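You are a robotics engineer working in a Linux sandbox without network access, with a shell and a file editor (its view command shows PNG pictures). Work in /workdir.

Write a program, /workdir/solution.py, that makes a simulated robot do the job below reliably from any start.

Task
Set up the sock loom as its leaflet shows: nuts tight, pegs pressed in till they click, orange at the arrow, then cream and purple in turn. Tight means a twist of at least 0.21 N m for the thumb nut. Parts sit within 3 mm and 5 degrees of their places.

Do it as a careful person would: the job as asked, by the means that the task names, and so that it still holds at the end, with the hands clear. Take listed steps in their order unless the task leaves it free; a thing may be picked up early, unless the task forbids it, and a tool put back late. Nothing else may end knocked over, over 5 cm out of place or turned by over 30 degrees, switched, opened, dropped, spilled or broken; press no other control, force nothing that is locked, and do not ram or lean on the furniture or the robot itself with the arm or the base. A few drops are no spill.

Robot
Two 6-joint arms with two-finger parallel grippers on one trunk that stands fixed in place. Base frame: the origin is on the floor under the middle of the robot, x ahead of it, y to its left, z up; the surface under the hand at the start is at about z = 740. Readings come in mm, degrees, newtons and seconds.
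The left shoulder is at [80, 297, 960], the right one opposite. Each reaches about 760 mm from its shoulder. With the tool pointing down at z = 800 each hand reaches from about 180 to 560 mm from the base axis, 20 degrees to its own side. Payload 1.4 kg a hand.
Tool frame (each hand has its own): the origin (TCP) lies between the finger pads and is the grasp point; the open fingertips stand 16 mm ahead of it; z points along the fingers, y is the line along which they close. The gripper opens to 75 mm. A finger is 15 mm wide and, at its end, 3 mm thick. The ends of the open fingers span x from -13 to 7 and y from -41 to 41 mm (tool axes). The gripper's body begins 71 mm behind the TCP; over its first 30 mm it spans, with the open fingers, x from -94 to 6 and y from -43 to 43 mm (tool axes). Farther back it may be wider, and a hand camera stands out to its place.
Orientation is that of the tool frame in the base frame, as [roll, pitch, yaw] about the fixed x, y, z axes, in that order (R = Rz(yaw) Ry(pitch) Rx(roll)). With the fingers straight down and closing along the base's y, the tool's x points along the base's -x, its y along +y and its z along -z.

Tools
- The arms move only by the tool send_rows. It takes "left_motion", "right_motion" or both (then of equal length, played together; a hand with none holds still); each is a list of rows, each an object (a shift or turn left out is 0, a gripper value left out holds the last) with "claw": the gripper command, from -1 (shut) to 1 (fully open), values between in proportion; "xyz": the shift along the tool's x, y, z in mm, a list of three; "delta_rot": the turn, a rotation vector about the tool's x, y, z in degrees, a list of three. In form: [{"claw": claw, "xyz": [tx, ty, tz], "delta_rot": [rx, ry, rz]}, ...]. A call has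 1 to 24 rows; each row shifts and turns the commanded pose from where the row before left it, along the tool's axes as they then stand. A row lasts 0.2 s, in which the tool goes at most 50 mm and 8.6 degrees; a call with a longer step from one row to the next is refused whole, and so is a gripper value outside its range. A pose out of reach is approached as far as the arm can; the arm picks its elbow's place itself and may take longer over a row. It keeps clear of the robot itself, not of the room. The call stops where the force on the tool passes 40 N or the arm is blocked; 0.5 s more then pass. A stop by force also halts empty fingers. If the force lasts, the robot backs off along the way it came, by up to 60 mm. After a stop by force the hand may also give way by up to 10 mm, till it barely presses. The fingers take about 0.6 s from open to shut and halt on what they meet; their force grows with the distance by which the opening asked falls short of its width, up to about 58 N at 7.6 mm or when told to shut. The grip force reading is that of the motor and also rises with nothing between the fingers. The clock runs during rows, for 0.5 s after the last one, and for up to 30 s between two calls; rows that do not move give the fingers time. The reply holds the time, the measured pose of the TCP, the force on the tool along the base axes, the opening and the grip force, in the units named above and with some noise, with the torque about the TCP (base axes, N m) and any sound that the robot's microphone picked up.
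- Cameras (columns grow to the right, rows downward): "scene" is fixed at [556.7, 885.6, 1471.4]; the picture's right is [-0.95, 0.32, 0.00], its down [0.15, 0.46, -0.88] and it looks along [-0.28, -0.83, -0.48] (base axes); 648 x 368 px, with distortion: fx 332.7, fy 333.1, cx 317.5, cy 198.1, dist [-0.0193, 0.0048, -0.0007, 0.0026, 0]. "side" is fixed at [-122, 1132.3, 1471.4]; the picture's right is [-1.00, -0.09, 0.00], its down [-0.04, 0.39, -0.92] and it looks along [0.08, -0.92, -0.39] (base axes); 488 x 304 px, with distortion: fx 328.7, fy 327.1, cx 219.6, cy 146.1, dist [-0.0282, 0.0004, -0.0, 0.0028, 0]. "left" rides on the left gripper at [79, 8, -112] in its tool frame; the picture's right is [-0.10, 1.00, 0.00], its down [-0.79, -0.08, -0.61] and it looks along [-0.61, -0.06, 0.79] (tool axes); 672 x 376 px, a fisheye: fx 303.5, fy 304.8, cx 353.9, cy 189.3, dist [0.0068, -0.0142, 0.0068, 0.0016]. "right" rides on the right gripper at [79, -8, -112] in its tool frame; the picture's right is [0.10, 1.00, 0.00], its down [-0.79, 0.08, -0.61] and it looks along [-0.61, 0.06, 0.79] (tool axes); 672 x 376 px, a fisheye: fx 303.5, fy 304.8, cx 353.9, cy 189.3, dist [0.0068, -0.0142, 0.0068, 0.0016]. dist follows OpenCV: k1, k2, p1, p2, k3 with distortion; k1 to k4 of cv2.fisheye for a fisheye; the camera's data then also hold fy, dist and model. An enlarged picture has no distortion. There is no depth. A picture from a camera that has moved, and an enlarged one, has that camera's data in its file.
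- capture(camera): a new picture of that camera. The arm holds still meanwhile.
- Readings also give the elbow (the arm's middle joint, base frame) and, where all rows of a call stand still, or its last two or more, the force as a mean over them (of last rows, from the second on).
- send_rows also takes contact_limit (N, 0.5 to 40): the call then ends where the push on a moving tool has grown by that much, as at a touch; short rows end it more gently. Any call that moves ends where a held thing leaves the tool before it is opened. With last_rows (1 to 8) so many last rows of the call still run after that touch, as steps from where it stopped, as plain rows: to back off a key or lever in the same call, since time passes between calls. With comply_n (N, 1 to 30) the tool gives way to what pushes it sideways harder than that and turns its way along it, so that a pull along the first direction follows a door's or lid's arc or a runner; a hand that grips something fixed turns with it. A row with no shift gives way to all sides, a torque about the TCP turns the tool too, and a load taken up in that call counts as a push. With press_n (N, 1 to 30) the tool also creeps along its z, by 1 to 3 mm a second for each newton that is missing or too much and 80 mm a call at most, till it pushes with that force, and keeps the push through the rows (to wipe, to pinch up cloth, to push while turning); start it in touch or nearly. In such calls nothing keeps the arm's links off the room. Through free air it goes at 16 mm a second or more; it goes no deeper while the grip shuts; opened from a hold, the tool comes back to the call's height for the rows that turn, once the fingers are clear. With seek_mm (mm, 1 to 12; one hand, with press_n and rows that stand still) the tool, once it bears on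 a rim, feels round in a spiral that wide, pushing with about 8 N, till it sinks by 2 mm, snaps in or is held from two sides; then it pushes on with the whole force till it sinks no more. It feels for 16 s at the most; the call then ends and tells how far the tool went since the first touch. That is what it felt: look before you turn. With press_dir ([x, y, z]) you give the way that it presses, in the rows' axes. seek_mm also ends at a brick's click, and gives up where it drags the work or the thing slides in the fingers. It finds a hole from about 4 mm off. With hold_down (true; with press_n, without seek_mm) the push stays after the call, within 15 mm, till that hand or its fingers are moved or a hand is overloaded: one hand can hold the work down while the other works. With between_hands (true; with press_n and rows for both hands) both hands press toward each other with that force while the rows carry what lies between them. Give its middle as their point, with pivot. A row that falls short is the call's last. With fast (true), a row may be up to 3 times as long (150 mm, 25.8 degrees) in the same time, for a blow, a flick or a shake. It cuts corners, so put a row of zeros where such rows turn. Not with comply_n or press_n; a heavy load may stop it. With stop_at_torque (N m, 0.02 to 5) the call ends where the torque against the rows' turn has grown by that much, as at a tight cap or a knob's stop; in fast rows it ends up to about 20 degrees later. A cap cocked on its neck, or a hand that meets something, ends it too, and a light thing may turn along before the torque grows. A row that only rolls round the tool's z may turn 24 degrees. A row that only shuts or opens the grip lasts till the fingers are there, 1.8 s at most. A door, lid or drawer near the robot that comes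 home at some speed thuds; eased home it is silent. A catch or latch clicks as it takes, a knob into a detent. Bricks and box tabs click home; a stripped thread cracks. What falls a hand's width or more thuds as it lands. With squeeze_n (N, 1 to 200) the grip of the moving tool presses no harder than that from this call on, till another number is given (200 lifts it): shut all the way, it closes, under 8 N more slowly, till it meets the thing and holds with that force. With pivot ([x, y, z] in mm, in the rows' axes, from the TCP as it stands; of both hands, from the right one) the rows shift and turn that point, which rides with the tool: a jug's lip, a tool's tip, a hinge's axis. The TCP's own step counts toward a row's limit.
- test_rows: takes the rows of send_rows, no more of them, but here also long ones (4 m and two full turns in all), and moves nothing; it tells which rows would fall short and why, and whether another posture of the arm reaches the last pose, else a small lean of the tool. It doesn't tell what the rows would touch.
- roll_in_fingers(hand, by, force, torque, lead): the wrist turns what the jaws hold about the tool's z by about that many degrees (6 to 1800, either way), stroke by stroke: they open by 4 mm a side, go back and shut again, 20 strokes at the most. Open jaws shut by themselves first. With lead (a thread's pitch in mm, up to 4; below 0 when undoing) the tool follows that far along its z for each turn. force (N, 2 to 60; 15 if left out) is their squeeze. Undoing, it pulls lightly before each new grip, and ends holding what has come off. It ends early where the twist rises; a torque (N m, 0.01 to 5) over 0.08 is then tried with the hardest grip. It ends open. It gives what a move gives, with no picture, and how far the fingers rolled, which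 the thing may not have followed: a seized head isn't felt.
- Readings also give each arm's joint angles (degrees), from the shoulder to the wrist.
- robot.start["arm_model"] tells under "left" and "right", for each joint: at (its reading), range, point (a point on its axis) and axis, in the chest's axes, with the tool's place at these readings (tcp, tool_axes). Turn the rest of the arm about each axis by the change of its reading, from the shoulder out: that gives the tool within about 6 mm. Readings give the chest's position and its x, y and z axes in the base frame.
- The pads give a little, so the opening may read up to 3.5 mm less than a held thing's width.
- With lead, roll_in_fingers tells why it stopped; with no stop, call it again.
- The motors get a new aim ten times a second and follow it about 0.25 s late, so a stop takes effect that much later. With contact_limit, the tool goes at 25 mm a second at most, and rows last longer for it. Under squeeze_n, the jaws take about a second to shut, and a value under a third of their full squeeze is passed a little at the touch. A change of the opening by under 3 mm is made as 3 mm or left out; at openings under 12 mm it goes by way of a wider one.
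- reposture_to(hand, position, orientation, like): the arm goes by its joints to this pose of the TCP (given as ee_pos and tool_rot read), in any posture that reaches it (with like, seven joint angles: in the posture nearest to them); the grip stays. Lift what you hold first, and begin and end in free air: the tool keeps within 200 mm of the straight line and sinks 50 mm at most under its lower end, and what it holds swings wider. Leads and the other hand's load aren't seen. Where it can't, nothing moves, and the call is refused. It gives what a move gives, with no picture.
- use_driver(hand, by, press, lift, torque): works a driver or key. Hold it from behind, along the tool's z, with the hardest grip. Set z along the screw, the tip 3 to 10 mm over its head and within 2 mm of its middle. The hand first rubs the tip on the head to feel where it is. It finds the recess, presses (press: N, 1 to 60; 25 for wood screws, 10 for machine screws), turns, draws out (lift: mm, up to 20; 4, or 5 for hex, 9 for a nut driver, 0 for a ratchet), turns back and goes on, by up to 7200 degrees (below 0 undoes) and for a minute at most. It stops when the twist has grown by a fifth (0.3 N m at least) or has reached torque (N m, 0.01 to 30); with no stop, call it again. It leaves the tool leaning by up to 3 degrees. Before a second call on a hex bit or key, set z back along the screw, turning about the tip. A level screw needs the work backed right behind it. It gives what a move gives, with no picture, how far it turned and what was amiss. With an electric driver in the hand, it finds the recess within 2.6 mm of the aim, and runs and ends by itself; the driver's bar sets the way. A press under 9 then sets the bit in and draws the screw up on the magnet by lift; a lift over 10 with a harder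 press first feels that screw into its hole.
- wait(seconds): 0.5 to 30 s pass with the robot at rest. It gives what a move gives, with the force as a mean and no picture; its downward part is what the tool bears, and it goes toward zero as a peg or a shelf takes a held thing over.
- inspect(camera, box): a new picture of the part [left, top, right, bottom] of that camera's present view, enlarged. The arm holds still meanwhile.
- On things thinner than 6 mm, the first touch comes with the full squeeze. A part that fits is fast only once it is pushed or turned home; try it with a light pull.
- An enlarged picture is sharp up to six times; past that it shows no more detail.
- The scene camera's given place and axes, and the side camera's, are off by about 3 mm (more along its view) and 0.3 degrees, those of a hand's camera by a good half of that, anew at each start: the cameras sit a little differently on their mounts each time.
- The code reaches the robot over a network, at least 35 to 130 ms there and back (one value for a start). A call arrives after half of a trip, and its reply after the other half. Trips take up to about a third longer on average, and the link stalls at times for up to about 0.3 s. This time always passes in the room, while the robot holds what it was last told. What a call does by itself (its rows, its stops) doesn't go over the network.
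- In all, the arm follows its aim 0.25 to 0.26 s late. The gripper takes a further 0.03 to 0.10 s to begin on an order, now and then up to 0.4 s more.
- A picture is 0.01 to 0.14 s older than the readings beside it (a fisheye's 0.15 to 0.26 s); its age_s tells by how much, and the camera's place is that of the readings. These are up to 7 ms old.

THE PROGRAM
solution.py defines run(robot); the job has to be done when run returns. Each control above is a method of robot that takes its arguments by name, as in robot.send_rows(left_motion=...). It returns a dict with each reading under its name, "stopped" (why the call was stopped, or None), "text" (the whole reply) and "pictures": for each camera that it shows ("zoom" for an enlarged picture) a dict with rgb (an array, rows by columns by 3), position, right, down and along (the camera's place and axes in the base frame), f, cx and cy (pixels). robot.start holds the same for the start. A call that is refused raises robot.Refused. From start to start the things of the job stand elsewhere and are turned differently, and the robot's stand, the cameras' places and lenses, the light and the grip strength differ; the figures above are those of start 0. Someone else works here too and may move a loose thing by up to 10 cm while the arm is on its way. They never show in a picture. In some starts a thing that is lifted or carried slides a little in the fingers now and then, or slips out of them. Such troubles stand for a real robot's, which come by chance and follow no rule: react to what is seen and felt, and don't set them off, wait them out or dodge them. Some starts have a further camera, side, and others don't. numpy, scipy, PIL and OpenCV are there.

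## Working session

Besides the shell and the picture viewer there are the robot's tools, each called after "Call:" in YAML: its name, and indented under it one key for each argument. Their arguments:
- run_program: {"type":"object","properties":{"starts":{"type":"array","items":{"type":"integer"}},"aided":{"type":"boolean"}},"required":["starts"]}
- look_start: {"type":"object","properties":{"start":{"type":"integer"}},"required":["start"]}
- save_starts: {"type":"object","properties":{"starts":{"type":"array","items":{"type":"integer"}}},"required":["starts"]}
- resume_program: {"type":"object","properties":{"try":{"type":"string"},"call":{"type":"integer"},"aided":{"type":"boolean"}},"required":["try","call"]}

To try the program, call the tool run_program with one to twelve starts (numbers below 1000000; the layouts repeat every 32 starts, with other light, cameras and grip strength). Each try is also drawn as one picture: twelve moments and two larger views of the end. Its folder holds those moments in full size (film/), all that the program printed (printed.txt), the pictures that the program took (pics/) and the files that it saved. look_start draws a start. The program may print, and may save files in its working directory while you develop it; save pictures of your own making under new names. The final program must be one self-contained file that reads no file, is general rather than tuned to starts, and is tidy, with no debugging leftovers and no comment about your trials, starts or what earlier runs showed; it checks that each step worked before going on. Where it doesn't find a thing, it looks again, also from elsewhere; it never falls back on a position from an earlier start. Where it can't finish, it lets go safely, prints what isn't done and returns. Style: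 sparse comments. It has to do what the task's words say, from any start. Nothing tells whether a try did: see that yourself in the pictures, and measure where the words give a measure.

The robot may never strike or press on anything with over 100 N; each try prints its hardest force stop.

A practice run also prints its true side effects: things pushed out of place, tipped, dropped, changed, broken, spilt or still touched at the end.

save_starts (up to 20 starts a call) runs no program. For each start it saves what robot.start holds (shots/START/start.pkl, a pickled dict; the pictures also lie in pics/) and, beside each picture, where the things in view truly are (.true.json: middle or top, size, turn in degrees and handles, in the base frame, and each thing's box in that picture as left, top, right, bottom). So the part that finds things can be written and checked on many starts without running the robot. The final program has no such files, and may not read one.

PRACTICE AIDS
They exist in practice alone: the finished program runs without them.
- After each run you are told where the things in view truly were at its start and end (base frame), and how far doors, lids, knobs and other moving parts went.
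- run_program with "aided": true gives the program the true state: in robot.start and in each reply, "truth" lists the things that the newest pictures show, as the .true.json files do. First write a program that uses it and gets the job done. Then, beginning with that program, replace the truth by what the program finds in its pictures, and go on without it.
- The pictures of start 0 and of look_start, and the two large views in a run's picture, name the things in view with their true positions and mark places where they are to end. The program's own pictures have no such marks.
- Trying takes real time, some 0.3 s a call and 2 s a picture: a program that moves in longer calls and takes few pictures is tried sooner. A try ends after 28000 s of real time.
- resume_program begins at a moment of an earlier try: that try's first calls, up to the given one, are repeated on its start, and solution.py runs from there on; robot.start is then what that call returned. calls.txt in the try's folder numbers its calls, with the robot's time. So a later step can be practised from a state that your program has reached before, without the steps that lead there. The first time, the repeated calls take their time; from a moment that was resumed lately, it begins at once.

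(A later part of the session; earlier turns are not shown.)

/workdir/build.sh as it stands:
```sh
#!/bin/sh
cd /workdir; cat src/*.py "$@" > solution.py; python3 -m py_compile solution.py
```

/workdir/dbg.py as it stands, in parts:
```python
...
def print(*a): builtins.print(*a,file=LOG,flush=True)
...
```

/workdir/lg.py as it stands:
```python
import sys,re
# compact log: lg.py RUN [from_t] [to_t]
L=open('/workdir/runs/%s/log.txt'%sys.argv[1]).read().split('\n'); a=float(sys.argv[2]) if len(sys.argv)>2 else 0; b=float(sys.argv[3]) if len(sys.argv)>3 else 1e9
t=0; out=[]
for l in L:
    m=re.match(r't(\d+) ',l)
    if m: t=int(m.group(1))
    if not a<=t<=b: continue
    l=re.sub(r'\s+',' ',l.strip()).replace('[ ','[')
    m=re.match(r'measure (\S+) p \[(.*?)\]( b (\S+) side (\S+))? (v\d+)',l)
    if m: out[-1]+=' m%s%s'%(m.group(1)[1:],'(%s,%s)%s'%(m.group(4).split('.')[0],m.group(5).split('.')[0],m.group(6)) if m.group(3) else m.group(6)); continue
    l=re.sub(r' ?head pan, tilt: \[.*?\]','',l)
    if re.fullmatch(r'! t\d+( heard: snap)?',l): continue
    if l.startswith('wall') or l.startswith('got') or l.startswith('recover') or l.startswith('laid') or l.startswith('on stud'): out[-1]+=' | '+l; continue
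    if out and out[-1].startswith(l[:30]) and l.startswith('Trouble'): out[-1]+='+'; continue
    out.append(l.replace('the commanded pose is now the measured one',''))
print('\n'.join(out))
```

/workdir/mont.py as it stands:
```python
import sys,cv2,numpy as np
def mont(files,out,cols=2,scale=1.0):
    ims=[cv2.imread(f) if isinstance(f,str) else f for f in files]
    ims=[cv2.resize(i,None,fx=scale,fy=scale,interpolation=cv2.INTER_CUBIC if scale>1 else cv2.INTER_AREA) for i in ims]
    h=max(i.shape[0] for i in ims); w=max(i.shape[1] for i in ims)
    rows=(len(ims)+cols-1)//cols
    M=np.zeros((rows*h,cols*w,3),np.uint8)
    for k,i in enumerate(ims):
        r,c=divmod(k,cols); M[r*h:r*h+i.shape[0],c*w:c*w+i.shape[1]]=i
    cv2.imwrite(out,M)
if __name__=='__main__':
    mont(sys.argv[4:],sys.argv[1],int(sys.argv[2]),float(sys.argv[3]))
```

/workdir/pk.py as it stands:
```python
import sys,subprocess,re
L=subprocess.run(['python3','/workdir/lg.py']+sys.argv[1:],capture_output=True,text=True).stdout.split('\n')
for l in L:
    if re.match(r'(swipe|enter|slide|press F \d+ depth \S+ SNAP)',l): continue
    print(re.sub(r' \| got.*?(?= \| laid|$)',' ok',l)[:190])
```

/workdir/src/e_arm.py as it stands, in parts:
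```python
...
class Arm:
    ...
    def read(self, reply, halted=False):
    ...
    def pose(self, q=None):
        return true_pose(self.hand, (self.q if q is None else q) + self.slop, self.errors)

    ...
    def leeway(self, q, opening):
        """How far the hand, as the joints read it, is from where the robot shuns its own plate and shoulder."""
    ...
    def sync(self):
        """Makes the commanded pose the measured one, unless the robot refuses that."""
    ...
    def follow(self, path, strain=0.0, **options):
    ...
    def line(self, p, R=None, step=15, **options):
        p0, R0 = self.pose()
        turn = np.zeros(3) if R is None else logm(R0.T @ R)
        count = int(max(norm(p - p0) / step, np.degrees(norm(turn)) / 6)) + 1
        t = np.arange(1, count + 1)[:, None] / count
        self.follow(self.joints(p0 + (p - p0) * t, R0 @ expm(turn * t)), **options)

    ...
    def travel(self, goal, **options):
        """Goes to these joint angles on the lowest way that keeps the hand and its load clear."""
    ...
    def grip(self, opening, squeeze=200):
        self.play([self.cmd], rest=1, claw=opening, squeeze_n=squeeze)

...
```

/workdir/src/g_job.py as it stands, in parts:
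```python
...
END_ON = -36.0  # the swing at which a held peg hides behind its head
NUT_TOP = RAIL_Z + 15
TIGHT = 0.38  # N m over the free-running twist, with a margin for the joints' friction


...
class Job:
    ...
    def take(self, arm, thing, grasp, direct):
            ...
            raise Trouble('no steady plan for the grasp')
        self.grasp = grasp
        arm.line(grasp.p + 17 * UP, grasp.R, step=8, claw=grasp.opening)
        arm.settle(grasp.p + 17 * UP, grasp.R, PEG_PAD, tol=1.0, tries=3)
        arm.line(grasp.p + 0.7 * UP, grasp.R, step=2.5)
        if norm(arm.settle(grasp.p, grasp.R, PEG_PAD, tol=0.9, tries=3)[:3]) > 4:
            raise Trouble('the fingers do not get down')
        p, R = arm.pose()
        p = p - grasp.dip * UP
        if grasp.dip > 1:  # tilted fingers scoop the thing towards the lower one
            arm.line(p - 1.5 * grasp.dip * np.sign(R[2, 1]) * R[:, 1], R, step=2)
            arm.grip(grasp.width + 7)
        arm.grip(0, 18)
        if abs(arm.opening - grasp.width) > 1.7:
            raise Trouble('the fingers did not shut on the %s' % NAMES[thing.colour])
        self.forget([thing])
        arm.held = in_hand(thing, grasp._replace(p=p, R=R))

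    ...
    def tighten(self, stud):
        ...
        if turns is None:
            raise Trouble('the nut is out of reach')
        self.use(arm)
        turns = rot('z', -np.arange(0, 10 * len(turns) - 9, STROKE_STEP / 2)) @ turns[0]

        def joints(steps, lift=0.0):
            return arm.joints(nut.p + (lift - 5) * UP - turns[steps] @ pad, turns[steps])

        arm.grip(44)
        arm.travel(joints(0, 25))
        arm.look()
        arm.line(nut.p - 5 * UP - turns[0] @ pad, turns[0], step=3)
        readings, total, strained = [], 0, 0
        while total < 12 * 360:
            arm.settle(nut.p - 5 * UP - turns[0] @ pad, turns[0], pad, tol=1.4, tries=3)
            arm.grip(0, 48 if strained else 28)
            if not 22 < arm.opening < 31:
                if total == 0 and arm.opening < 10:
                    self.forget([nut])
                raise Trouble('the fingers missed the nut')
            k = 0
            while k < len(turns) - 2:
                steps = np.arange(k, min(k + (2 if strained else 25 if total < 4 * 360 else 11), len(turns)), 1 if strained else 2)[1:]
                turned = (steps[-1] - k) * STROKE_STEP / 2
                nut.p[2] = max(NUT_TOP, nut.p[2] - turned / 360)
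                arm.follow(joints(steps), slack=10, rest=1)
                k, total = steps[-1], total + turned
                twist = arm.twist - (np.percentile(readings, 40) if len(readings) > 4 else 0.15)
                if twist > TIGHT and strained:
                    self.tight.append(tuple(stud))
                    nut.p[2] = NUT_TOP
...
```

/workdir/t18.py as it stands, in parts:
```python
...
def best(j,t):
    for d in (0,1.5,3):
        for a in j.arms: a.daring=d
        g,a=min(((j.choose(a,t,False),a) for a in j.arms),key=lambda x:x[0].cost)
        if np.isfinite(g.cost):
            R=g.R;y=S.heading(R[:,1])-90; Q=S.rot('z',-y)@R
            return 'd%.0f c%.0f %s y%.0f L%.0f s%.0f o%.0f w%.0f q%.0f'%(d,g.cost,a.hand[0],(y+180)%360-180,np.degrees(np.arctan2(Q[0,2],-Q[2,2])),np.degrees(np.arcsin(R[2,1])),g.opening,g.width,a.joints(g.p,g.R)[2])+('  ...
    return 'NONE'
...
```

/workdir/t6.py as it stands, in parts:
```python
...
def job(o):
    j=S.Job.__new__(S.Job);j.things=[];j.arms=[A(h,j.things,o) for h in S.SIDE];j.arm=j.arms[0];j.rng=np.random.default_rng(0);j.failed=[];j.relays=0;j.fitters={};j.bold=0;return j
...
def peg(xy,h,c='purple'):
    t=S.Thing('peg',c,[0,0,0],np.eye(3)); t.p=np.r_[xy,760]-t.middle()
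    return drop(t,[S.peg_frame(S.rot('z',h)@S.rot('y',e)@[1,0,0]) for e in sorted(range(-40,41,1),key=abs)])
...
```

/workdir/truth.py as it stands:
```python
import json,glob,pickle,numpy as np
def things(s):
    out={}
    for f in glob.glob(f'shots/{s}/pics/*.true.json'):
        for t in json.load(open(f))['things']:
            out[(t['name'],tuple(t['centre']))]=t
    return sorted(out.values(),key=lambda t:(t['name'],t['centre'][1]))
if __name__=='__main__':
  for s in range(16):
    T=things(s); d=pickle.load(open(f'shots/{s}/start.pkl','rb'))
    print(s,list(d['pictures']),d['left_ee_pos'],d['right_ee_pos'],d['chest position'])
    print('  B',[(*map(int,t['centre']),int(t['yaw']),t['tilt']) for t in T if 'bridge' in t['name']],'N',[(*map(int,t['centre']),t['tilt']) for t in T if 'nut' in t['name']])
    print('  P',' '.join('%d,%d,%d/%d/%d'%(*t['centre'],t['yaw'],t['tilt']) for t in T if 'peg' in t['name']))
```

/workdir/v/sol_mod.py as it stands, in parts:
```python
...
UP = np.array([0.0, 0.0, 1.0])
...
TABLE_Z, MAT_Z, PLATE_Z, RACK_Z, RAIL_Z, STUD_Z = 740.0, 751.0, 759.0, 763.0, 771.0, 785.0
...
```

```bash
cd /workdir && for r in 032_start41 033_start9 033_start41 033_start73 033_start105; do echo == $r; python3 pk.py $r | grep -A2 "brown \[[0-9]" | cut -c1-200 | head -12; tail -2 runs/$r/log.txt | cut -c1-150; done; python3 dv.py 034_start137 2 0.6 30t 31 34t 35
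```

```text
== 032_start41
t185 CARRY right brown [94.5 -55.4 756.8] h87 e0 s0.92 yaw 52 lean 49 side -7 open 51 w 43 cost 28.8 d0.0 v32
Trouble: the fingers did not shut on the bridge | recover t216 [85.5 -81.8 775.5] w 0.0 v33
t235 CARRY right brown [123.4 -55.8 755.9] h72 e-1 s0.86 yaw 37 lean 48 side -7 open 72 w 43 cost 24.0 d0.0 v37
Trouble: the fingers did not shut on the bridge | recover t265 [102.3 -91.1 772.5] w 0.4 v38
Trouble: no bridge can be taken | recover t286 [-35.8 -22. 899.2] w 22.4 v42+ | recover t315 [-102.3 -9.8 903.8] w 29.4 v47
Not done: 1 x bridge not fitted; 2 x thumb nut not fitted; 1 x orange peg not fitted; 7 x purple peg not fitted; 8 x cream peg not fitted; a thumb nut
END t748 open {'brown': 1, 'brass': 2, 'orange': 1, 'purple': 7, 'cream': 8} tight 0 fails 3 cpu 194 MB 377
== 033_start9
foot 170.0 0.009999999999999995 ['cream [124.4 -346.4 757.9] h47 e-1 s0.65', 'brown [94.4 -54.9 756.5] h87 e-0 s0.81', 'purple [132.1 357.4 758.1] h63 e-2 s0.72', 'brass [-157.8 0.1 759.8] h
t103 PICK left brown [-202.7 160.4 756. ] h77 e3 s0.79 yaw -104 lean -23 side 15 open 60 w 43 cost 8.1 d0.0 v25
Trouble: the bridge is not where it was | recover t115 [-215.3 136. 798.8] w 60.0 v26
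--
t314 CARRY right brown [94.4 -54.9 756.5] h87 e-0 s0.81 yaw 52 lean 49 side -8 open 72 w 43 cost 33.7 d1.5 v45
Trouble: the bridge is not where it was | recover t329 [82.8 -29.3 801.3] w 74.9 v46
t350 CARRY right brown [94.4 -54.9 756.1] h87 e-1 s0.84 yaw 52 lean 48 side -8 open 72 w 43 cost 24.7 d3.0 v50
Trouble: the fingers do not get down | recover t374 [87.5 -93.3 778.3] w 72.0 v51
t394 CARRY right brown [94.5 -55. 756.2] h87 e-0 s0.93 yaw 52 lean 48 side -6 open 72 w 43 cost 32.2 d1.5 v55
Trouble: the fingers do not get down | recover t418 [91. -91.2 770.5] w 74.9 v57
t440 CARRY right brown [94.8 -54.6 756.2] h86 e-1 s0.89 yaw 52 lean 48 side -8 open 72 w 43 cost 31.0 d1.5 v62
Trouble: the bridge is not where it was | recover t453 [91.1 -97.9 808. ] w 74.9 v64
Not done: 2 x thumb nut not fitted; 1 x orange peg not fitted; 7 x purple peg not fitted; 8 x cream peg not fitted; a thumb nut not tight; a thumb nut
END t1052 open {'brown': 0, 'brass': 2, 'orange': 1, 'purple': 7, 'cream': 8} tight 0 fails 3 cpu 256 MB 376
== 033_start41
foot 169.9 0.009999999999999995 ['cream [124.2 -345.9 758. ] h48 e-2 s0.61', 'brown [94.4 -54.9 756.4] h87 e-0 s0.92', 'purple [132. 357.4 758.1] h63 e-1 s0.76', 'brass [-157.5 0.1 759.8] h1
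t104 PICK left brown [-202.9 160.5 755.8] h77 e3 s0.76 yaw -104 lean -23 side 15 open 60 w 43 cost 8.3 d0.0 v25
Trouble: the bridge is not where it was | recover t116 [-216.4 138.7 796.2] w 60.0 v26
--
t208 CARRY right brown [94.4 -54.9 756.4] h87 e-0 s0.92 yaw 52 lean 49 side -8 open 72 w 43 cost 24.4 d3.0 v37
Trouble: the bridge cannot be taken as planned | recover t225 [88.7 -85.7 808.9] w 75.0 v39
t248 CARRY right brown [94.7 -54.6 755.8] h87 e-1 s0.92 yaw 52 lean 49 side 0 open 75 w 43 cost 39.9 d1.5 v43
Trouble: the bridge cannot be taken as planned | recover t259 [82.2 -96.5 803.2] w 75.0 v44
t281 CARRY right brown [94.8 -55. 756.1] h86 e-1 s0.96 yaw 52 lean 48 side -7 open 72 w 43 cost 30.9 d1.5 v48
Trouble: the fingers do not get down | recover t314 [88.8 -94.5 775.3] w 59.9 v51
t331 CARRY right brown [94.7 -55.1 756.1] h87 e-0 s0.95 yaw 52 lean 48 side -7 open 72 w 43 cost 30.4 d1.5 v54
Trouble: the fingers do not get down | recover t358 [90.9 -90. 769.7] w 74.9 v56
Not done: 2 x thumb nut not fitted; 1 x orange peg not fitted; 7 x purple peg not fitted; 8 x cream peg not fitted; a thumb nut not tight; a thumb nut
END t1105 open {'brown': 0, 'brass': 2, 'orange': 1, 'purple': 7, 'cream': 8} tight 0 fails 19 cpu 280 MB 359
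== 033_start73
t218 CARRY right brown [94.5 -55.4 756.7] h87 e0 s0.87 yaw 52 lean 49 side -7 open 72 w 43 cost 30.0 d1.5 v31
Trouble: the fingers do not get down | recover t251 [85.5 -99.3 775.7] w 59.4 v33
t272 CARRY right brown [95.7 -55. 756.2] h87 e-1 s0.90 yaw 53 lean 48 side -7 open 72 w 43 cost 27.3 d1.5 v37
Trouble: the fingers do not get down | recover t297 [87.2 -59.8 777.5] w 59.4 v38
t313 CARRY right brown [95.5 -55. 755.8] h87 e-0 s0.85 yaw 53 lean 49 side -7 open 72 w 43 cost 33.9 d1.5 v41
Trouble: the fingers do not get down | recover t339 [93.5 -32.8 771.5] w 71.3 v42
t355 CARRY right brown [95.7 -54.9 755.8] h87 e-1 s0.84 yaw 52 lean 48 side -8 open 72 w 43 cost 26.5 d3.0 v45
Trouble: the fingers do not get down | recover t377 [88.4 -94.2 776.3] w 71.3 v46
t393 CARRY right brown [96. -54.7 756.1] h87 e-1 s0.95 yaw 52 lean 48 side -7 open 72 w 43 cost 31.5 d1.5 v49 ok | laid yaw 80 lean 50 side -1 [-104.7 -91.1 808.6]
t444 PICK right brown [-96.5 -38.8 756.9] h79 e-0 s0.88 yaw 79 lean 35 side 0 open 60 w 43 cost 11.9 d0.0 v53 ok
rails [(759.4, 760.0)] | on stud yaw 90 lean 37 side -4 t682
Not done: 2 x thumb nut not fitted; 1 x orange peg not fitted; 7 x purple peg not fitted; 8 x cream peg not fitted; a thumb nut not tight; a thumb nut
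END t778 open {'brown': 0, 'brass': 2, 'orange': 1, 'purple': 7, 'cream': 8} tight 0 fails 4 cpu 122 MB 343
== 033_start105
t220 CARRY right brown [94.5 -55.5 756.7] h87 e0 s0.92 yaw 52 lean 49 side -7 open 72 w 43 cost 30.6 d1.5 v31
! t255 stopped in row 2 (right hand): the held thing left the tool; 
Trouble: stopped in row 2 (right hand): the held thing left the tool;  | recover t256 [87.2 -26. 774. ] w 14.2 v32
t275 CARRY right brown [99.5 -54.2 756.5] h52 e-1 s0.92 yaw 32 lean 50 side 9 open 72 w 43 cost 14.7 d0.0 v35
Trouble: the bridge is not where it was | recover t288 [69.1 -87.2 809.4] w 71.9 v36
t310 CARRY right brown [101.1 -53.5 755.5] h51 e-3 s0.73 yaw 16 lean 47 side -0 open 75 w 43 cost 18.5 d0.0 v40 ok | laid yaw -40 lean 50 side 0 [-156. -54.1 802.9]
t360 PICK right brown [-126.8 -80.8 759.1] h-40 e0 s0.73 yaw 140 lean -10 side 0 open 60 w 43 cost 13.4 d0.0 v43
Trouble: the bridge is not where it was | recover t370 [-141.7 -68. 804.3] w 59.7 v44
Not done: 1 x bridge not fitted; 2 x thumb nut not fitted; 1 x orange peg not fitted; 7 x purple peg not fitted; 8 x cream peg not fitted; a thumb nut
END t1116 open {'brown': 1, 'brass': 2, 'orange': 1, 'purple': 7, 'cream': 8} tight 0 fails 4 cpu 367 MB 376
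```

View /workdir/v/a.png

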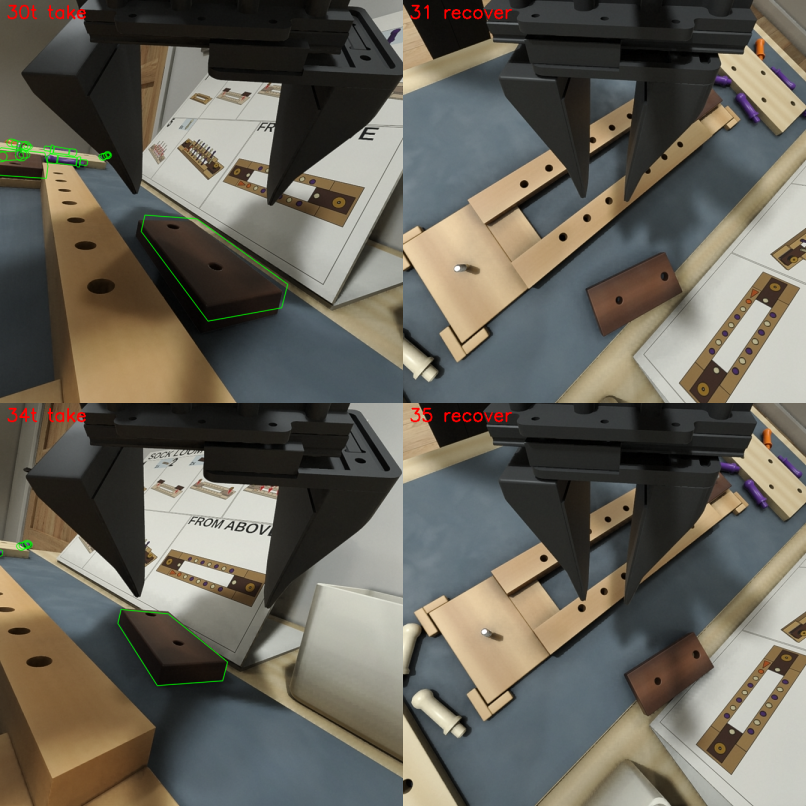

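```bash
cd /workdir && python3 - <<'E'
s=open('src/g_job.py').read()
old=s[s.index("        p = p - grasp.dip * UP\n"):s.index("        if abs(arm.opening - grasp.width) > 1.7:")]
new='''        if grasp.dip > 1:  # tilted fingers scoop the thing towards the lower one
            arm.line(p - (grasp.dip + 2.5) * UP - 1.5 * grasp.dip * np.sign(R[2, 1]) * R[:, 1], R, step=2)
            arm.grip(grasp.width + 7)
        arm.grip(grasp.width - 8 if grasp.width > 20 else 0, 18)  # a miss must not shove the thing far
        p[2] = arm.pose()[0][2]
'''
s=s.replace(old,new)
open('src/g_job.py','w').write(s)
E
python3 lg.py 034_start111 200 950 | cut -c1-260
```

```text
t221 PICK right brass [-98.6 -30.9 758.8] h0 e0 s0.86 yaw -60 lean 10 side 0 open 45 w 27 cost 0.0 d0.7 v32 | got w 27.2 p [-1. -0.4 5.1] m.92v33 m.90v35
slide -173.0 q2 95 [1.5 0. ] -> [-0.6 0.4 -0.4]
slide -173.0 q2 95 [0.9 -0.7] -> [-0.9 0.1 -0.4]
slide -173.0 q2 95 [2.8 0.1] -> [0. -0. -0.6] m.90v37
slide -173.0 q2 96 [0.3 0.9] -> [-2.2 1.1 -0.5]
slide -173.0 q2 96 [1.8 -1.8] -> [0.1 -1.5 -8.7] | on stud yaw -64 lean 8 side 0 t322
t322 tighten [0. -173. 785.]
! t545 right hand out of reach, approached as far as the arm can: row 1 (row 1: the arm can't take that pose from this posture; short by 0.0 mm and 3.0 degrees)
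Trouble: the pose is out of reach | recover t546 [-0.2 -173.9 790.6] w 43.8 v39
t566 tighten [0. -173. 785.]
! t588 stopped in row 14 (right hand): the held thing left the tool; 
Trouble: stopped in row 14 (right hand): the held thing left the tool;  | recover t589 [17.3 -164.8 791.8] w 0.0 v44
t606 tighten [0. -173. 785.]
! t624 stopped in row 14 (right hand): the held thing left the tool; 
Trouble: stopped in row 14 (right hand): the held thing left the tool;  | recover t624 [16.3 -163.9 792.6] w 0.2 v48
t642 tighten [0. -173. 785.]
! t661 stopped in row 14 (right hand): the held thing left the tool; 
Trouble: stopped in row 14 (right hand): the held thing left the tool;  | recover t661 [17.5 -164.8 792.1] w 0.0 v52
t683 tighten [0. -173. 785.]
tight right yaw 33 lean 0 side -0 2 [0.35, 0.56]
t706 PICK left brass [-149.8 77.4 759.1] h0 e0 s0.94 yaw -150 lean 10 side -0 open 45 w 27 cost 0.0 d0.7 v57 | got w 27.4 p [-1.5 1.3 3.7] m.92v58 m.93v60
slide 173.0 q2 86 [1.5 0. ] -> [-1.1 2.5 -0.7]
slide 173.0 q2 87 [0.9 -0.7] -> [-0.4 0.3 -9. ] | on stud yaw -117 lean 9 side -0 t770
t770 tighten [0. 173. 785.]
! t900 left hand out of reach, approached as far as the arm can: row 1 (row 1: the arm can't take that pose from this posture; short by 0.0 mm and 3.0 degrees)
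Trouble: the pose is out of reach | recover t901 [0.1 174.4 792.9] w 44.0 v62
t916 tighten [0. 173. 785.]
tight left yaw 67 lean 0 side 0 18 [0.06, 0.04, 0.1, 0.08, 0.08, 0.02, 0.1, 0.23, 0.29, 0.28, 0.34, 0.39, 0.44, 0.47]
```

```bash
cd /workdir && for r in 034_start{64,43,44,46,133,134,72,103,74,67}; do python3 lg.py $r | grep -B2 -A2 "! t.*left the tool" | cut -c1-210 | grep -v "^Trouble: stopped" | sed "s/^/${r:9} /"; done
```

```text
64 swipe to 15.0 from -60 | wall [57.4 -325.3 808.6] yaw 90 lean -15 side 0 gain 67 n 15 m.66(7,-0)v124
64 Trouble: the peg is not to be made out in the fingers | recover t1761 [55.8 -327.7 833.3] w 12.6 v125
64 ! t1786 stopped in row 13 (right hand): the held thing left the tool; 
64 ! t1786 stopped (right hand): the held thing left the tool; 
64 t1807 PICK right cream [-91.9 -172.3 757.4] h-139 e0 s0.81 yaw 41 lean -5 side 0 open 27 w 13 cost 6.9 d0.7 head v130
44 rails [(759.3, 759.1)] | on stud yaw 91 lean 3 side -5 t259
44 t259 PICK right brass [-92.9 25.8 759. ] h0 e-0 s0.94 yaw -90 lean 10 side -0 open 45 w 27 cost 0.0 d0.7 v36 | got w 27.3 p [-0.1 0.2 5.2]
44 ! t289 stopped in row 6 (right hand): the held thing left the tool; 
44 t309 PICK right brass [-92.3 26.4 759. ] h0 e0 s0.81 yaw 90 lean 10 side -0 open 45 w 27 cost 0.0 d0.7 v41 | got w 27.3 p [-0.5 0. 4.6] m.91v42 m.93v44
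46 t880 PICK left orange [-43.3 420.1 752.2] h109 e25 s0.82 yaw -71 lean 15 side 0 open 27 w 13 cost 8.9 d0.7 head v43 | got w 13.5 p [-0.9 -1.7 11.4] b 85.0 side -0.0
46 swipe to 30.0 from 85 | wall [-107.9 269.5 806.7] yaw -90 lean 45 side 0 gain -55 n 13
46 ! t912 stopped in row 4 (left hand): the held thing left the tool; 
46 t930 PICK left orange [-60.4 401. 756.2] h88 e9 s0.66 yaw -92 lean -1 side 0 open 27 w 13 cost 8.9 d0.7 head v47 | got w 13.2 p [-3.5 0.7 11.1] b 70.0 side -0.0
46 --
46 t1273 PICK left purple [13.4 379.3 757.7] h99 e-1 s0.76 yaw -81 lean -1 side 10 open 27 w 13 cost 19.0 d0.7 head v77 | got w 13.8 p [-0.2 -0.9 11.9] b 90.0 side -0.0
46 swipe to 45.0 from 90 | wall [-108.7 267.6 806.8] yaw -90 lean 55 side 0 gain -45 n 11
46 ! t1304 stopped in row 6 (left hand): the held thing left the tool; 
46 t1321 PICK left purple [-41.9 351.4 762.9] h72 e19 s0.80 yaw -108 lean 9 side 0 open 27 w 13 cost 14.6 d0.7 head v81 | got w 13.5 p [-2.5 0.7 10.5] b 75.0 side -0.0
133 tight right yaw 82 lean 5 side -0 41 [0.09, 0.07, 0.07, 0.11, 0.07, 0.1, 0.08, 0.1, 0.07, 0.08, 0.06, 0.19, 0.37, 0.54]
133 t625 PICK left brass [-122.9 39.3 759.5] h-0 e1 s0.93 yaw 15 lean 25 side -0 open 45 w 27 cost 0.4 d0.7 v49 | got w 26.8 p [-0.5 -0.1 6.8] m.96v50
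133 ! t657 stopped in row 6 (left hand): the held thing left the tool; 
133 t680 PICK left brass [-64.3 95.1 760.3] h2 e7 s0.77 yaw 2 lean 32 side -1 open 45 w 27 cost 0.4 d0.7 v55 | got w 26.6 p [-1.3 0.4 6.4]
133 ! t705 stopped in row 7 (left hand): the held thing left the tool; 
133 ! t706 stopped (left hand): the held thing left the tool; 
133 t727 PICK left brass [-66.6 88.2 760.9] h-2 e-15 s0.82 yaw 2 lean 20 side -12 open 45 w 27 cost 4.5 d0.7 v60 | got w 26.7 p [0. 0.6 4.3] replanned yaw -0 lean 20 side 0
133 ! t752 stopped in row 8 (left hand): the held thing left the tool; 
133 t770 PICK left brass [-63.8 88. 759. ] h0 e0 s0.63 yaw 0 lean 55 side -0 open 45 w 27 cost 4.1 d0.7 v64 | got w 26.7 p [-3.2 -0.3 7.6] m.93v65 m.81v67 m.98v68
133 --
133 swipe to 15.0 from -60 | wall [-45.4 -270.7 808.6] yaw -90 lean -15 side 0 gain 67 n 15 m.70(-33,7)v98
133 Trouble: the peg is not to be made out in the fingers | recover t1437 [-45.6 -264.5 830.4] w 13.1 v99
133 ! t1457 stopped in row 9 (right hand): the held thing left the tool; 
133 t1474 PICK right purple [-141.3 -38.9 757.9] h-146 e-2 s0.80 yaw 34 lean -2 side -0 open 27 w 13 cost 8.4 d0.7 head v103 | got w 13.3 p [-1.4 1.4 10.4] b 90.0 side -0.0
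72 Trouble: the fingers did not shut on the bridge | recover t246 [-203.6 133.4 769.1] w 17.1 v34
72 t262 PICK left brown [-173.6 135.8 759.2] h2 e0 s0.77 yaw 2 lean 31 side 14 open 51 w 43 cost 5.4 d0.7 v37 | got w 43.0 p [-8.5 0.3 12.2] m.51v38 m.95v39
72 ! t294 stopped in row 15 (left hand): the held thing left the tool; 
72 confirm brown [-23.1 159.1 772.9] h-74 e14 s0.78 True t318
72 --
72 confirm purple [113.9 345.1 763.4] h79 e18 s0.46 False t1643
72 t1643 CARRY left purple [3. 244.1 757.9] h176 e3 s0.78 yaw -86 lean 25 side 3 open 59 w 51 cost 4.3 d0.7 v112 | got w 9.4 p [-21.9 0.3 20.6] b 110.0 side -0.0 replanned yaw -26 lean 18 side 17
72 ! t1675 stopped in row 4 (left hand): the held thing left the tool; 
72 confirm purple [37.5 235.9 757.9] h-151 e-1 s0.80 True t1700
```

```bash
cd /workdir && grep -n "" runs/034_start111/calls.txt | awk '{print}' | grep -n " 54[0-6]\.\| 53[6-9]\." | cut -c1-420 | head -20; head -5 runs/034_start111/calls.txt | cut -c1-300
```

```text
271:271:271 537.5 s send_rows
272:272:272 539.5 s send_rows
273:273:273 541.3 s send_rows
274:274:274 542.9 s send_rows
275:275:275 543.9 s send_rows
276:276:276 545.3 s send_rows
277:277:277 546.1 s reposture_to
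278:278:278 546.8 s reposture_to
1 0.8 s reposture_to
2 1.6 s reposture_to
3 3.8 s send_rows
4 6.6 s send_rows
5 6.7 s inspect
```

```bash
cd /workdir && python3 lg.py 034_start74 380 660 | cut -c1-220; python3 lg.py 034_start134 900 1160 | cut -c1-220; grep -h -A3 "tighten \[" runs/034_*/log.txt | grep -o "^t[0-9]* tighten\|tight [lr].* side -\?0 [0-9]*\|^t[0-9]* PICK" | tr '\n' ' ' | fold -w 220
```

```text
t402 tighten [0. 173. 785.]
! t605 left hand out of reach, approached as far as the arm can: row 1 (row 1: the arm can't take that pose from this posture; short by 0.0 mm and 3.0 degrees)
Trouble: the pose is out of reach | recover t606 [0.4 174.4 792.2] w 43.5 v42
t622 tighten [0. 173. 785.]
tight left yaw 64 lean 5 side 0 9 [0.06, 0.09, 0.31, 0.18, 0.32, 0.4, 0.45, 0.49, 0.57]
t1119 tighten [0. 173. 785.]
tight left yaw -119 lean 1 side 1 7 [0.24, 0.27, 0.3, 0.21, 0.35, 0.51, 0.6]
t1152 PICK left orange [-29.4 429.9 746.5] h170 e-0 s0.85 yaw -10 lean -10 side -0 open 20 w 13 cost 8.6 d0.7 head v63 | got w 13.3 p [-3.2 -1.9 11.3] b 80.0 side -0.0
swipe to 10.0 from 80 | wall [94.3 303.3 804.9] yaw 0 lean 35 side 0 gain -67 n 15 m.93(6,-3)v65 m.90(5,-3)v67 m.92(5,-2)v68
enter [-33. 90.1] yaw -45 q2 81 [0. 0.] seen [1.7 -0.3 -4.3] IN
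press F 16 depth 11.3 SNAP ()
t323 tighten tight right yaw 103 lean -0 side -0 41 t558 PICK t608 tighten tight left yaw 55 lean 9 side -0 46 t865 PICK t322 tighten t566 tighten t606 tighten t642 tighten t683 tighten tight right yaw 33 lean 0 side -0 
2 t706 PICK t770 tighten t916 tighten tight left yaw 67 lean 0 side 0 18 t1038 PICK t368 tighten tight right yaw 82 lean 5 side -0 41 t625 PICK t822 tighten t558 tighten t796 PICK t871 tighten t1119 tighten t1152 PICK t2
88 tighten tight left yaw 64 lean 0 side 0 41 t525 PICK t569 tighten tight right yaw 95 lean 0 side -0 43 t800 PICK t362 tighten tight right yaw 91 lean 0 side 0 40 t607 PICK t662 tighten tight right yaw 137 lean 0 side 
0 41 t301 tighten tight left yaw -32 lean 20 side -0 40 t581 PICK t633 tighten t880 PICK t264 tighten tight right yaw 110 lean -0 side -0 41 t486 PICK t534 tighten tight left yaw 67 lean -0 side -0 43 t777 PICK t461 tigh
ten t566 tighten tight left yaw -41 lean 14 side -0 21 t808 PICK t1010 tighten tight right yaw 94 lean 5 side 0 45 t1253 PICK t402 tighten t622 tighten tight left yaw 64 lean 5 side 0 9 t675 PICK t720 tighten tight right
 yaw 109 lean 0 side 0 41 
```

```bash
cd /workdir && python3 - <<'E'
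s=open('src/g_job.py').read()
s=s.replace("""        readings, total, strained = [], 0, 0
""","""        readings, total, strained = [], 0, 6 * (nut.p[2] < NUT_LOW)
""")
s=s.replace("25 if total < 4 * 360 else 11","11 if nut.p[2] < NUT_LOW else 25")
s=s.replace("""            arm.grip(44)
            arm.follow(joints(np.r_[k:0:-2, 0]))
""","""            arm.grip(44)
            arm.sync()
            arm.follow(joints(np.r_[k:0:-2, 0]))
""")
s=s.replace("NUT_TOP = RAIL_Z + 15\n","NUT_TOP = RAIL_Z + 15\nNUT_LOW = NUT_TOP + 2.5  # from here on the twist is read more often\n")
open('src/g_job.py','w').write(s)
E
python3 lg.py 034_start72 400 640 | cut -c1-220; cat x20.py; python3 t18.py 2>&1 | head -3; sed -n 1,40p t18.py
```

```text
t414 PICK left brass [-142. 66.2 759. ] h0 e0 s0.90 yaw -90 lean 25 side 0 open 45 w 27 cost 0.4 d0.7 v51 | got w 26.6 p [-1.6 -0.2 5.9] m.95v52 m.95v54
slide 173.0 q2 79 [1.5 0. ] -> [-0.1 -0.1 -10. ] | on stud yaw -27 lean 26 side 0 t461
t461 tighten [0. 173. 785.]
Trouble: the fingers missed the nut | recover t547 [2.1 168.3 807.2] w 0.0 v56
t566 tighten [0. 173. 785.]
tight left yaw -41 lean 14 side -0 21 [0.09, 0.08, 0.07, 0.12, 0.07, 0.07, 0.09, 0.09, 0.06, 0.07, 0.11, 0.33, 0.42, 0.51]
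# ---- experiment: hard things only
CAP[0]=1100
def fenced_in(t): return t.middle()[0]>122 or t.middle()[2]<750
def work(self):
    self.get_ready()
    for side in (-1,1): self.attempt(self.survey,side)
    print('foot',self.backdrop.foot,self.backdrop.slant,[desc(t) for t in self.lying() if fenced_in(t) or t.kind!='peg'])
    if self.arm.base()[0]<-450: self.complete('brown')
    for _ in range(12):
        todo=[t for t in self.lying() if fenced_in(t)]
        if not todo: break
        def step():
            for daring in (0,1.5,3):
                for arm in self.arms: arm.daring=daring
                way=self.plan(todo,False)
                if way: break
            else:
                self.forget(todo); raise Trouble('cannot take '+str([desc(t) for t in todo]))
            arm,thing,grasp,direct=way
            self.take(arm,thing,grasp,False); arm.rise(14,step=4); arm.rise(16); self.lay()
        if not self.attempt(step): break
Job.work=work
Traceback (most recent call last):
  File "/workdir/t18.py", line 12, in <module>
    if sys.argv[1]=='b':
# planner coverage for the gutter and for bridges behind the loom
from t6 import *
def best(j,t):
    for d in (0,1.5,3):
        for a in j.arms: a.daring=d
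        g,a=min(((j.choose(a,t,False),a) for a in j.arms),key=lambda x:x[0].cost)
        if np.isfinite(g.cost):
            R=g.R;y=S.heading(R[:,1])-90; Q=S.rot('z',-y)@R
            return 'd%.0f c%.0f %s y%.0f L%.0f s%.0f o%.0f w%.0f q%.0f'%(d,g.cost,a.hand[0],(y+180)%360-180,np.degrees(np.arctan2(Q[0,2],-Q[2,2])),np.degrees(np.arcsin(R[2,1])),g.opening,g.width,a.joints(g.p,g.R)[2])+(' al%.0f'%((g.p+R@S.pad_point(45.,4.)-t.middle())@t.R[:,0]) if t.kind=='bridge' else '')
    return 'NONE'
if __name__=='__main__':
  if sys.argv[1]=='b':
    for o in ((590,-40),(590,-140),(540,-40),(540,-140)):
      for x,y,h in ((94,-55,87),(94,-55,110),(100,-130,90),(105,-130,70),(113,-160,113),(110,60,90),(110,120,80),(100,0,90)):
        j=job(o); u=S.Thing('bridge','brown',[0,0,0],S.rot('z',h)); u.p=np.array([x,y,757.])-u.middle(); j.things[:]=[u]
        print(o,(x,y,h),best(j,u),flush=True)
  else:
    for o in ((590,-40),(540,-40),(540,-140),(490,-90),(440,-40),(390,-90)):
      for x,y,h in ((151,-361,86),(160,-268,80),(153,-284,95),(164,-330,90),(147,-300,90),(147,-200,90),(176,225,90),(147,280,90),(160,300,50),(155,-220,45)):
        j=job(o); u=peg((x,y),h); j.things[:]=[u]
        for a in j.arms: a.backdrop.foot=186.
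        print(o,(x,y,h),best(j,u),flush=True)
```

```bash
cd /workdir && cat t6.py | head -30; cat > t30.py <<'E'
from t6 import *
from t18 import best
import time
for o in ((390,-90),(390,-140),(390,-40)):
    for x,y,h in ((-185,-160,0),(-185,-210,90),(-190,-230,45),(-180,-200,135),(-215,-200,90),(-215,-160,10),(-185,390,0),(-185,360,90),(-215,380,45)):
        j=job(o); u=peg((x,y),h); j.things[:]=[u]
        print(o,(x,y,h),best(j,u),flush=True)
j=job((390,-90)); a=j.arms[1]
for qa,qb in (([10,-14,148,40,80,-86.],[13,-14,150,42,110,98.]),([10,-14,148,40,80,-86.],[13,10,120,42,90,0.]),([10.8,-14.4,149.2,40.3,89.8,-19.],[13,-14,150,42,110,98.])):
    a.q=np.array(qa); a.follow=lambda path,**k:print(np.round(path),'leeway',min(a.leeway(np.linspace(u,v,30),60.).min() for u,v in zip([a.q]+path,path)))
    a.travel(np.array(qb))
E
python3 t30.py
```

```text
# planner coverage on layouts like the seen ones (true places, random headings, settled on the ground)
from t1 import *
import truth,sys
def job(o):
    j=S.Job.__new__(S.Job);j.things=[];j.arms=[A(h,j.things,o) for h in S.SIDE];j.arm=j.arms[0];j.rng=np.random.default_rng(0);j.failed=[];j.relays=0;j.fitters={};j.bold=0;return j
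def drop(t,tilts):
    best=None
    for R in tilts:
        u=t.moved(t.p,R); u.p=u.p+t.middle()-u.middle()
        P=np.vstack([S.place(u.p,u.R,s) for s in S.SHAPES[t.kind]]+([S.place(u.p,u.R,np.stack(S.grid(np.linspace(-26,66,12),np.linspace(-21.5,21.5,12),[-12]),-1))] if t.kind=='bridge' else [S.place(u.p,u.R,S.lathe(*[(z,5.6) for z in range(-30,-5,3)]))] if t.kind=='peg' else []))
        u.p=u.p+(S.floor_at(P)-P[:,2]).max()*S.UP
        if best is None or u.middle()[2]<best.middle()[2]-1e-6: best=u
    return best
def peg(xy,h,c='purple'):
    t=S.Thing('peg',c,[0,0,0],np.eye(3)); t.p=np.r_[xy,760]-t.middle()
    return drop(t,[S.peg_frame(S.rot('z',h)@S.rot('y',e)@[1,0,0]) for e in sorted(range(-40,41,1),key=abs)])
def scene(s,rng):
    o=np.array(ORG[s]); out=[]
    for t in truth.things(s):
        xy=np.array(t['centre'][:2])-o
        if 'peg' in t['name']:
            if t['tilt']==0: out.append(S.peg_in(np.r_[xy,S.RACK_Z],'purple')); continue
            for k in range(40):
                u=peg(xy,rng.uniform(0,360))
                if abs(u.middle()[2]-t['centre'][2])<1.6+k/8 and all(S.overlap(u,v)<0 for v in out): break
            out.append(u)
        elif 'nut' in t['name']: out.append(S.Thing('nut','brass',np.r_[xy,S.MAT_Z+15],np.eye(3)))
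        else:
            u=S.Thing('bridge','brown',[0,0,0],S.rot('z',t['yaw'])); u.p=np.r_[xy,760]-u.middle()
            out.append(drop(u,[S.rot('z',t['yaw'])@S.rot('x',a) for a in ((t['tilt'],-t['tilt']))]))
(390, -90) (-185, -160, 0) d0 c0 r y0 L-1 s-0 o27 w13 q147
(390, -90) (-185, -210, 90) d0 c1 r y0 L-15 s-1 o67 w51 q140
(390, -90) (-190, -230, 45) d0 c0 r y45 L-1 s-0 o27 w13 q154
(390, -90) (-180, -200, 135) d0 c1 r y-45 L-9 s0 o26 w10 q150
(390, -90) (-215, -200, 90) d2 c21 r y0 L-25 s-1 o59 w51 q138
(390, -90) (-215, -160, 10) d0 c4 r y10 L-17 s0 o27 w13 q140
(390, -90) (-185, 390, 0) d0 c1 l y0 L-1 s-0 o27 w13 q149
(390, -90) (-185, 360, 90) d0 c1 l y0 L-15 s-1 o67 w51 q140
(390, -90) (-215, 380, 45) NONE
(390, -140) (-185, -160, 0) d0 c1 r y0 L-1 s-0 o27 w13 q149
(390, -140) (-185, -210, 90) d0 c1 r y0 L-10 s-1 o67 w51 q144
(390, -140) (-190, -230, 45) d0 c0 r y45 L-1 s-0 o27 w13 q154
(390, -140) (-180, -200, 135) d0 c1 r y-45 L-9 s0 o26 w10 q146
(390, -140) (-215, -200, 90) d2 c21 r y0 L-25 s-1 o59 w51 q137
(390, -140) (-215, -160, 10) d0 c4 r y10 L-22 s0 o27 w13 q138
(390, -140) (-185, 390, 0) d0 c0 l y0 L-1 s-0 o27 w13 q147
(390, -140) (-185, 360, 90) d0 c0 l y0 L-0 s-1 o67 w51 q151
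(390, -140) (-215, 380, 45) NONE
(390, -40) (-185, -160, 0) d0 c0 r y0 L-1 s-0 o26 w10 q148
(390, -40) (-185, -210, 90) d0 c1 r y0 L-10 s-1 o67 w51 q143
(390, -40) (-190, -230, 45) d0 c0 r y45 L-1 s-0 o27 w13 q151
(390, -40) (-180, -200, 135) d0 c1 r y-45 L-9 s0 o26 w10 q151
(390, -40) (-215, -200, 90) d2 c18 r y0 L-20 s-1 o59 w51 q140
(390, -40) (-215, -160, 10) d0 c2 r y10 L-2 s0 o27 w13 q148
(390, -40) (-185, 390, 0) d0 c0 l y0 L-1 s-0 o27 w13 q147
(390, -40) (-185, 360, 90) d0 c1 l y0 L-15 s-1 o67 w51 q140
(390, -40) (-215, 380, 45) NONE
[[  9.  -4. 114.  65.  80. -87.]
 [ 11.  -5. 116.  67. 110.  96.]
 [ 13. -14. 150.  42. 110.  98.]] leeway 22.068173032243916
[[ 13.  10. 120.  42.  90.   0.]] leeway 39.342101429279886
[[  9.  -5. 115.  65.  90. -21.]
 [ 11.  -5. 116.  67. 110.  96.]
 [ 13. -14. 150.  42. 110.  98.]] leeway -18.310388538363988
```

```bash
cd /workdir && cp -r src old/src_036 && ./build.sh dbg.py dbg2.py && python3 -c "
import ast;ast.parse(open('solution.py').read())" && python3 -m pyflakes solution.py 2>&1 | head
```

```text
python3.13: No module named pyflakes
```

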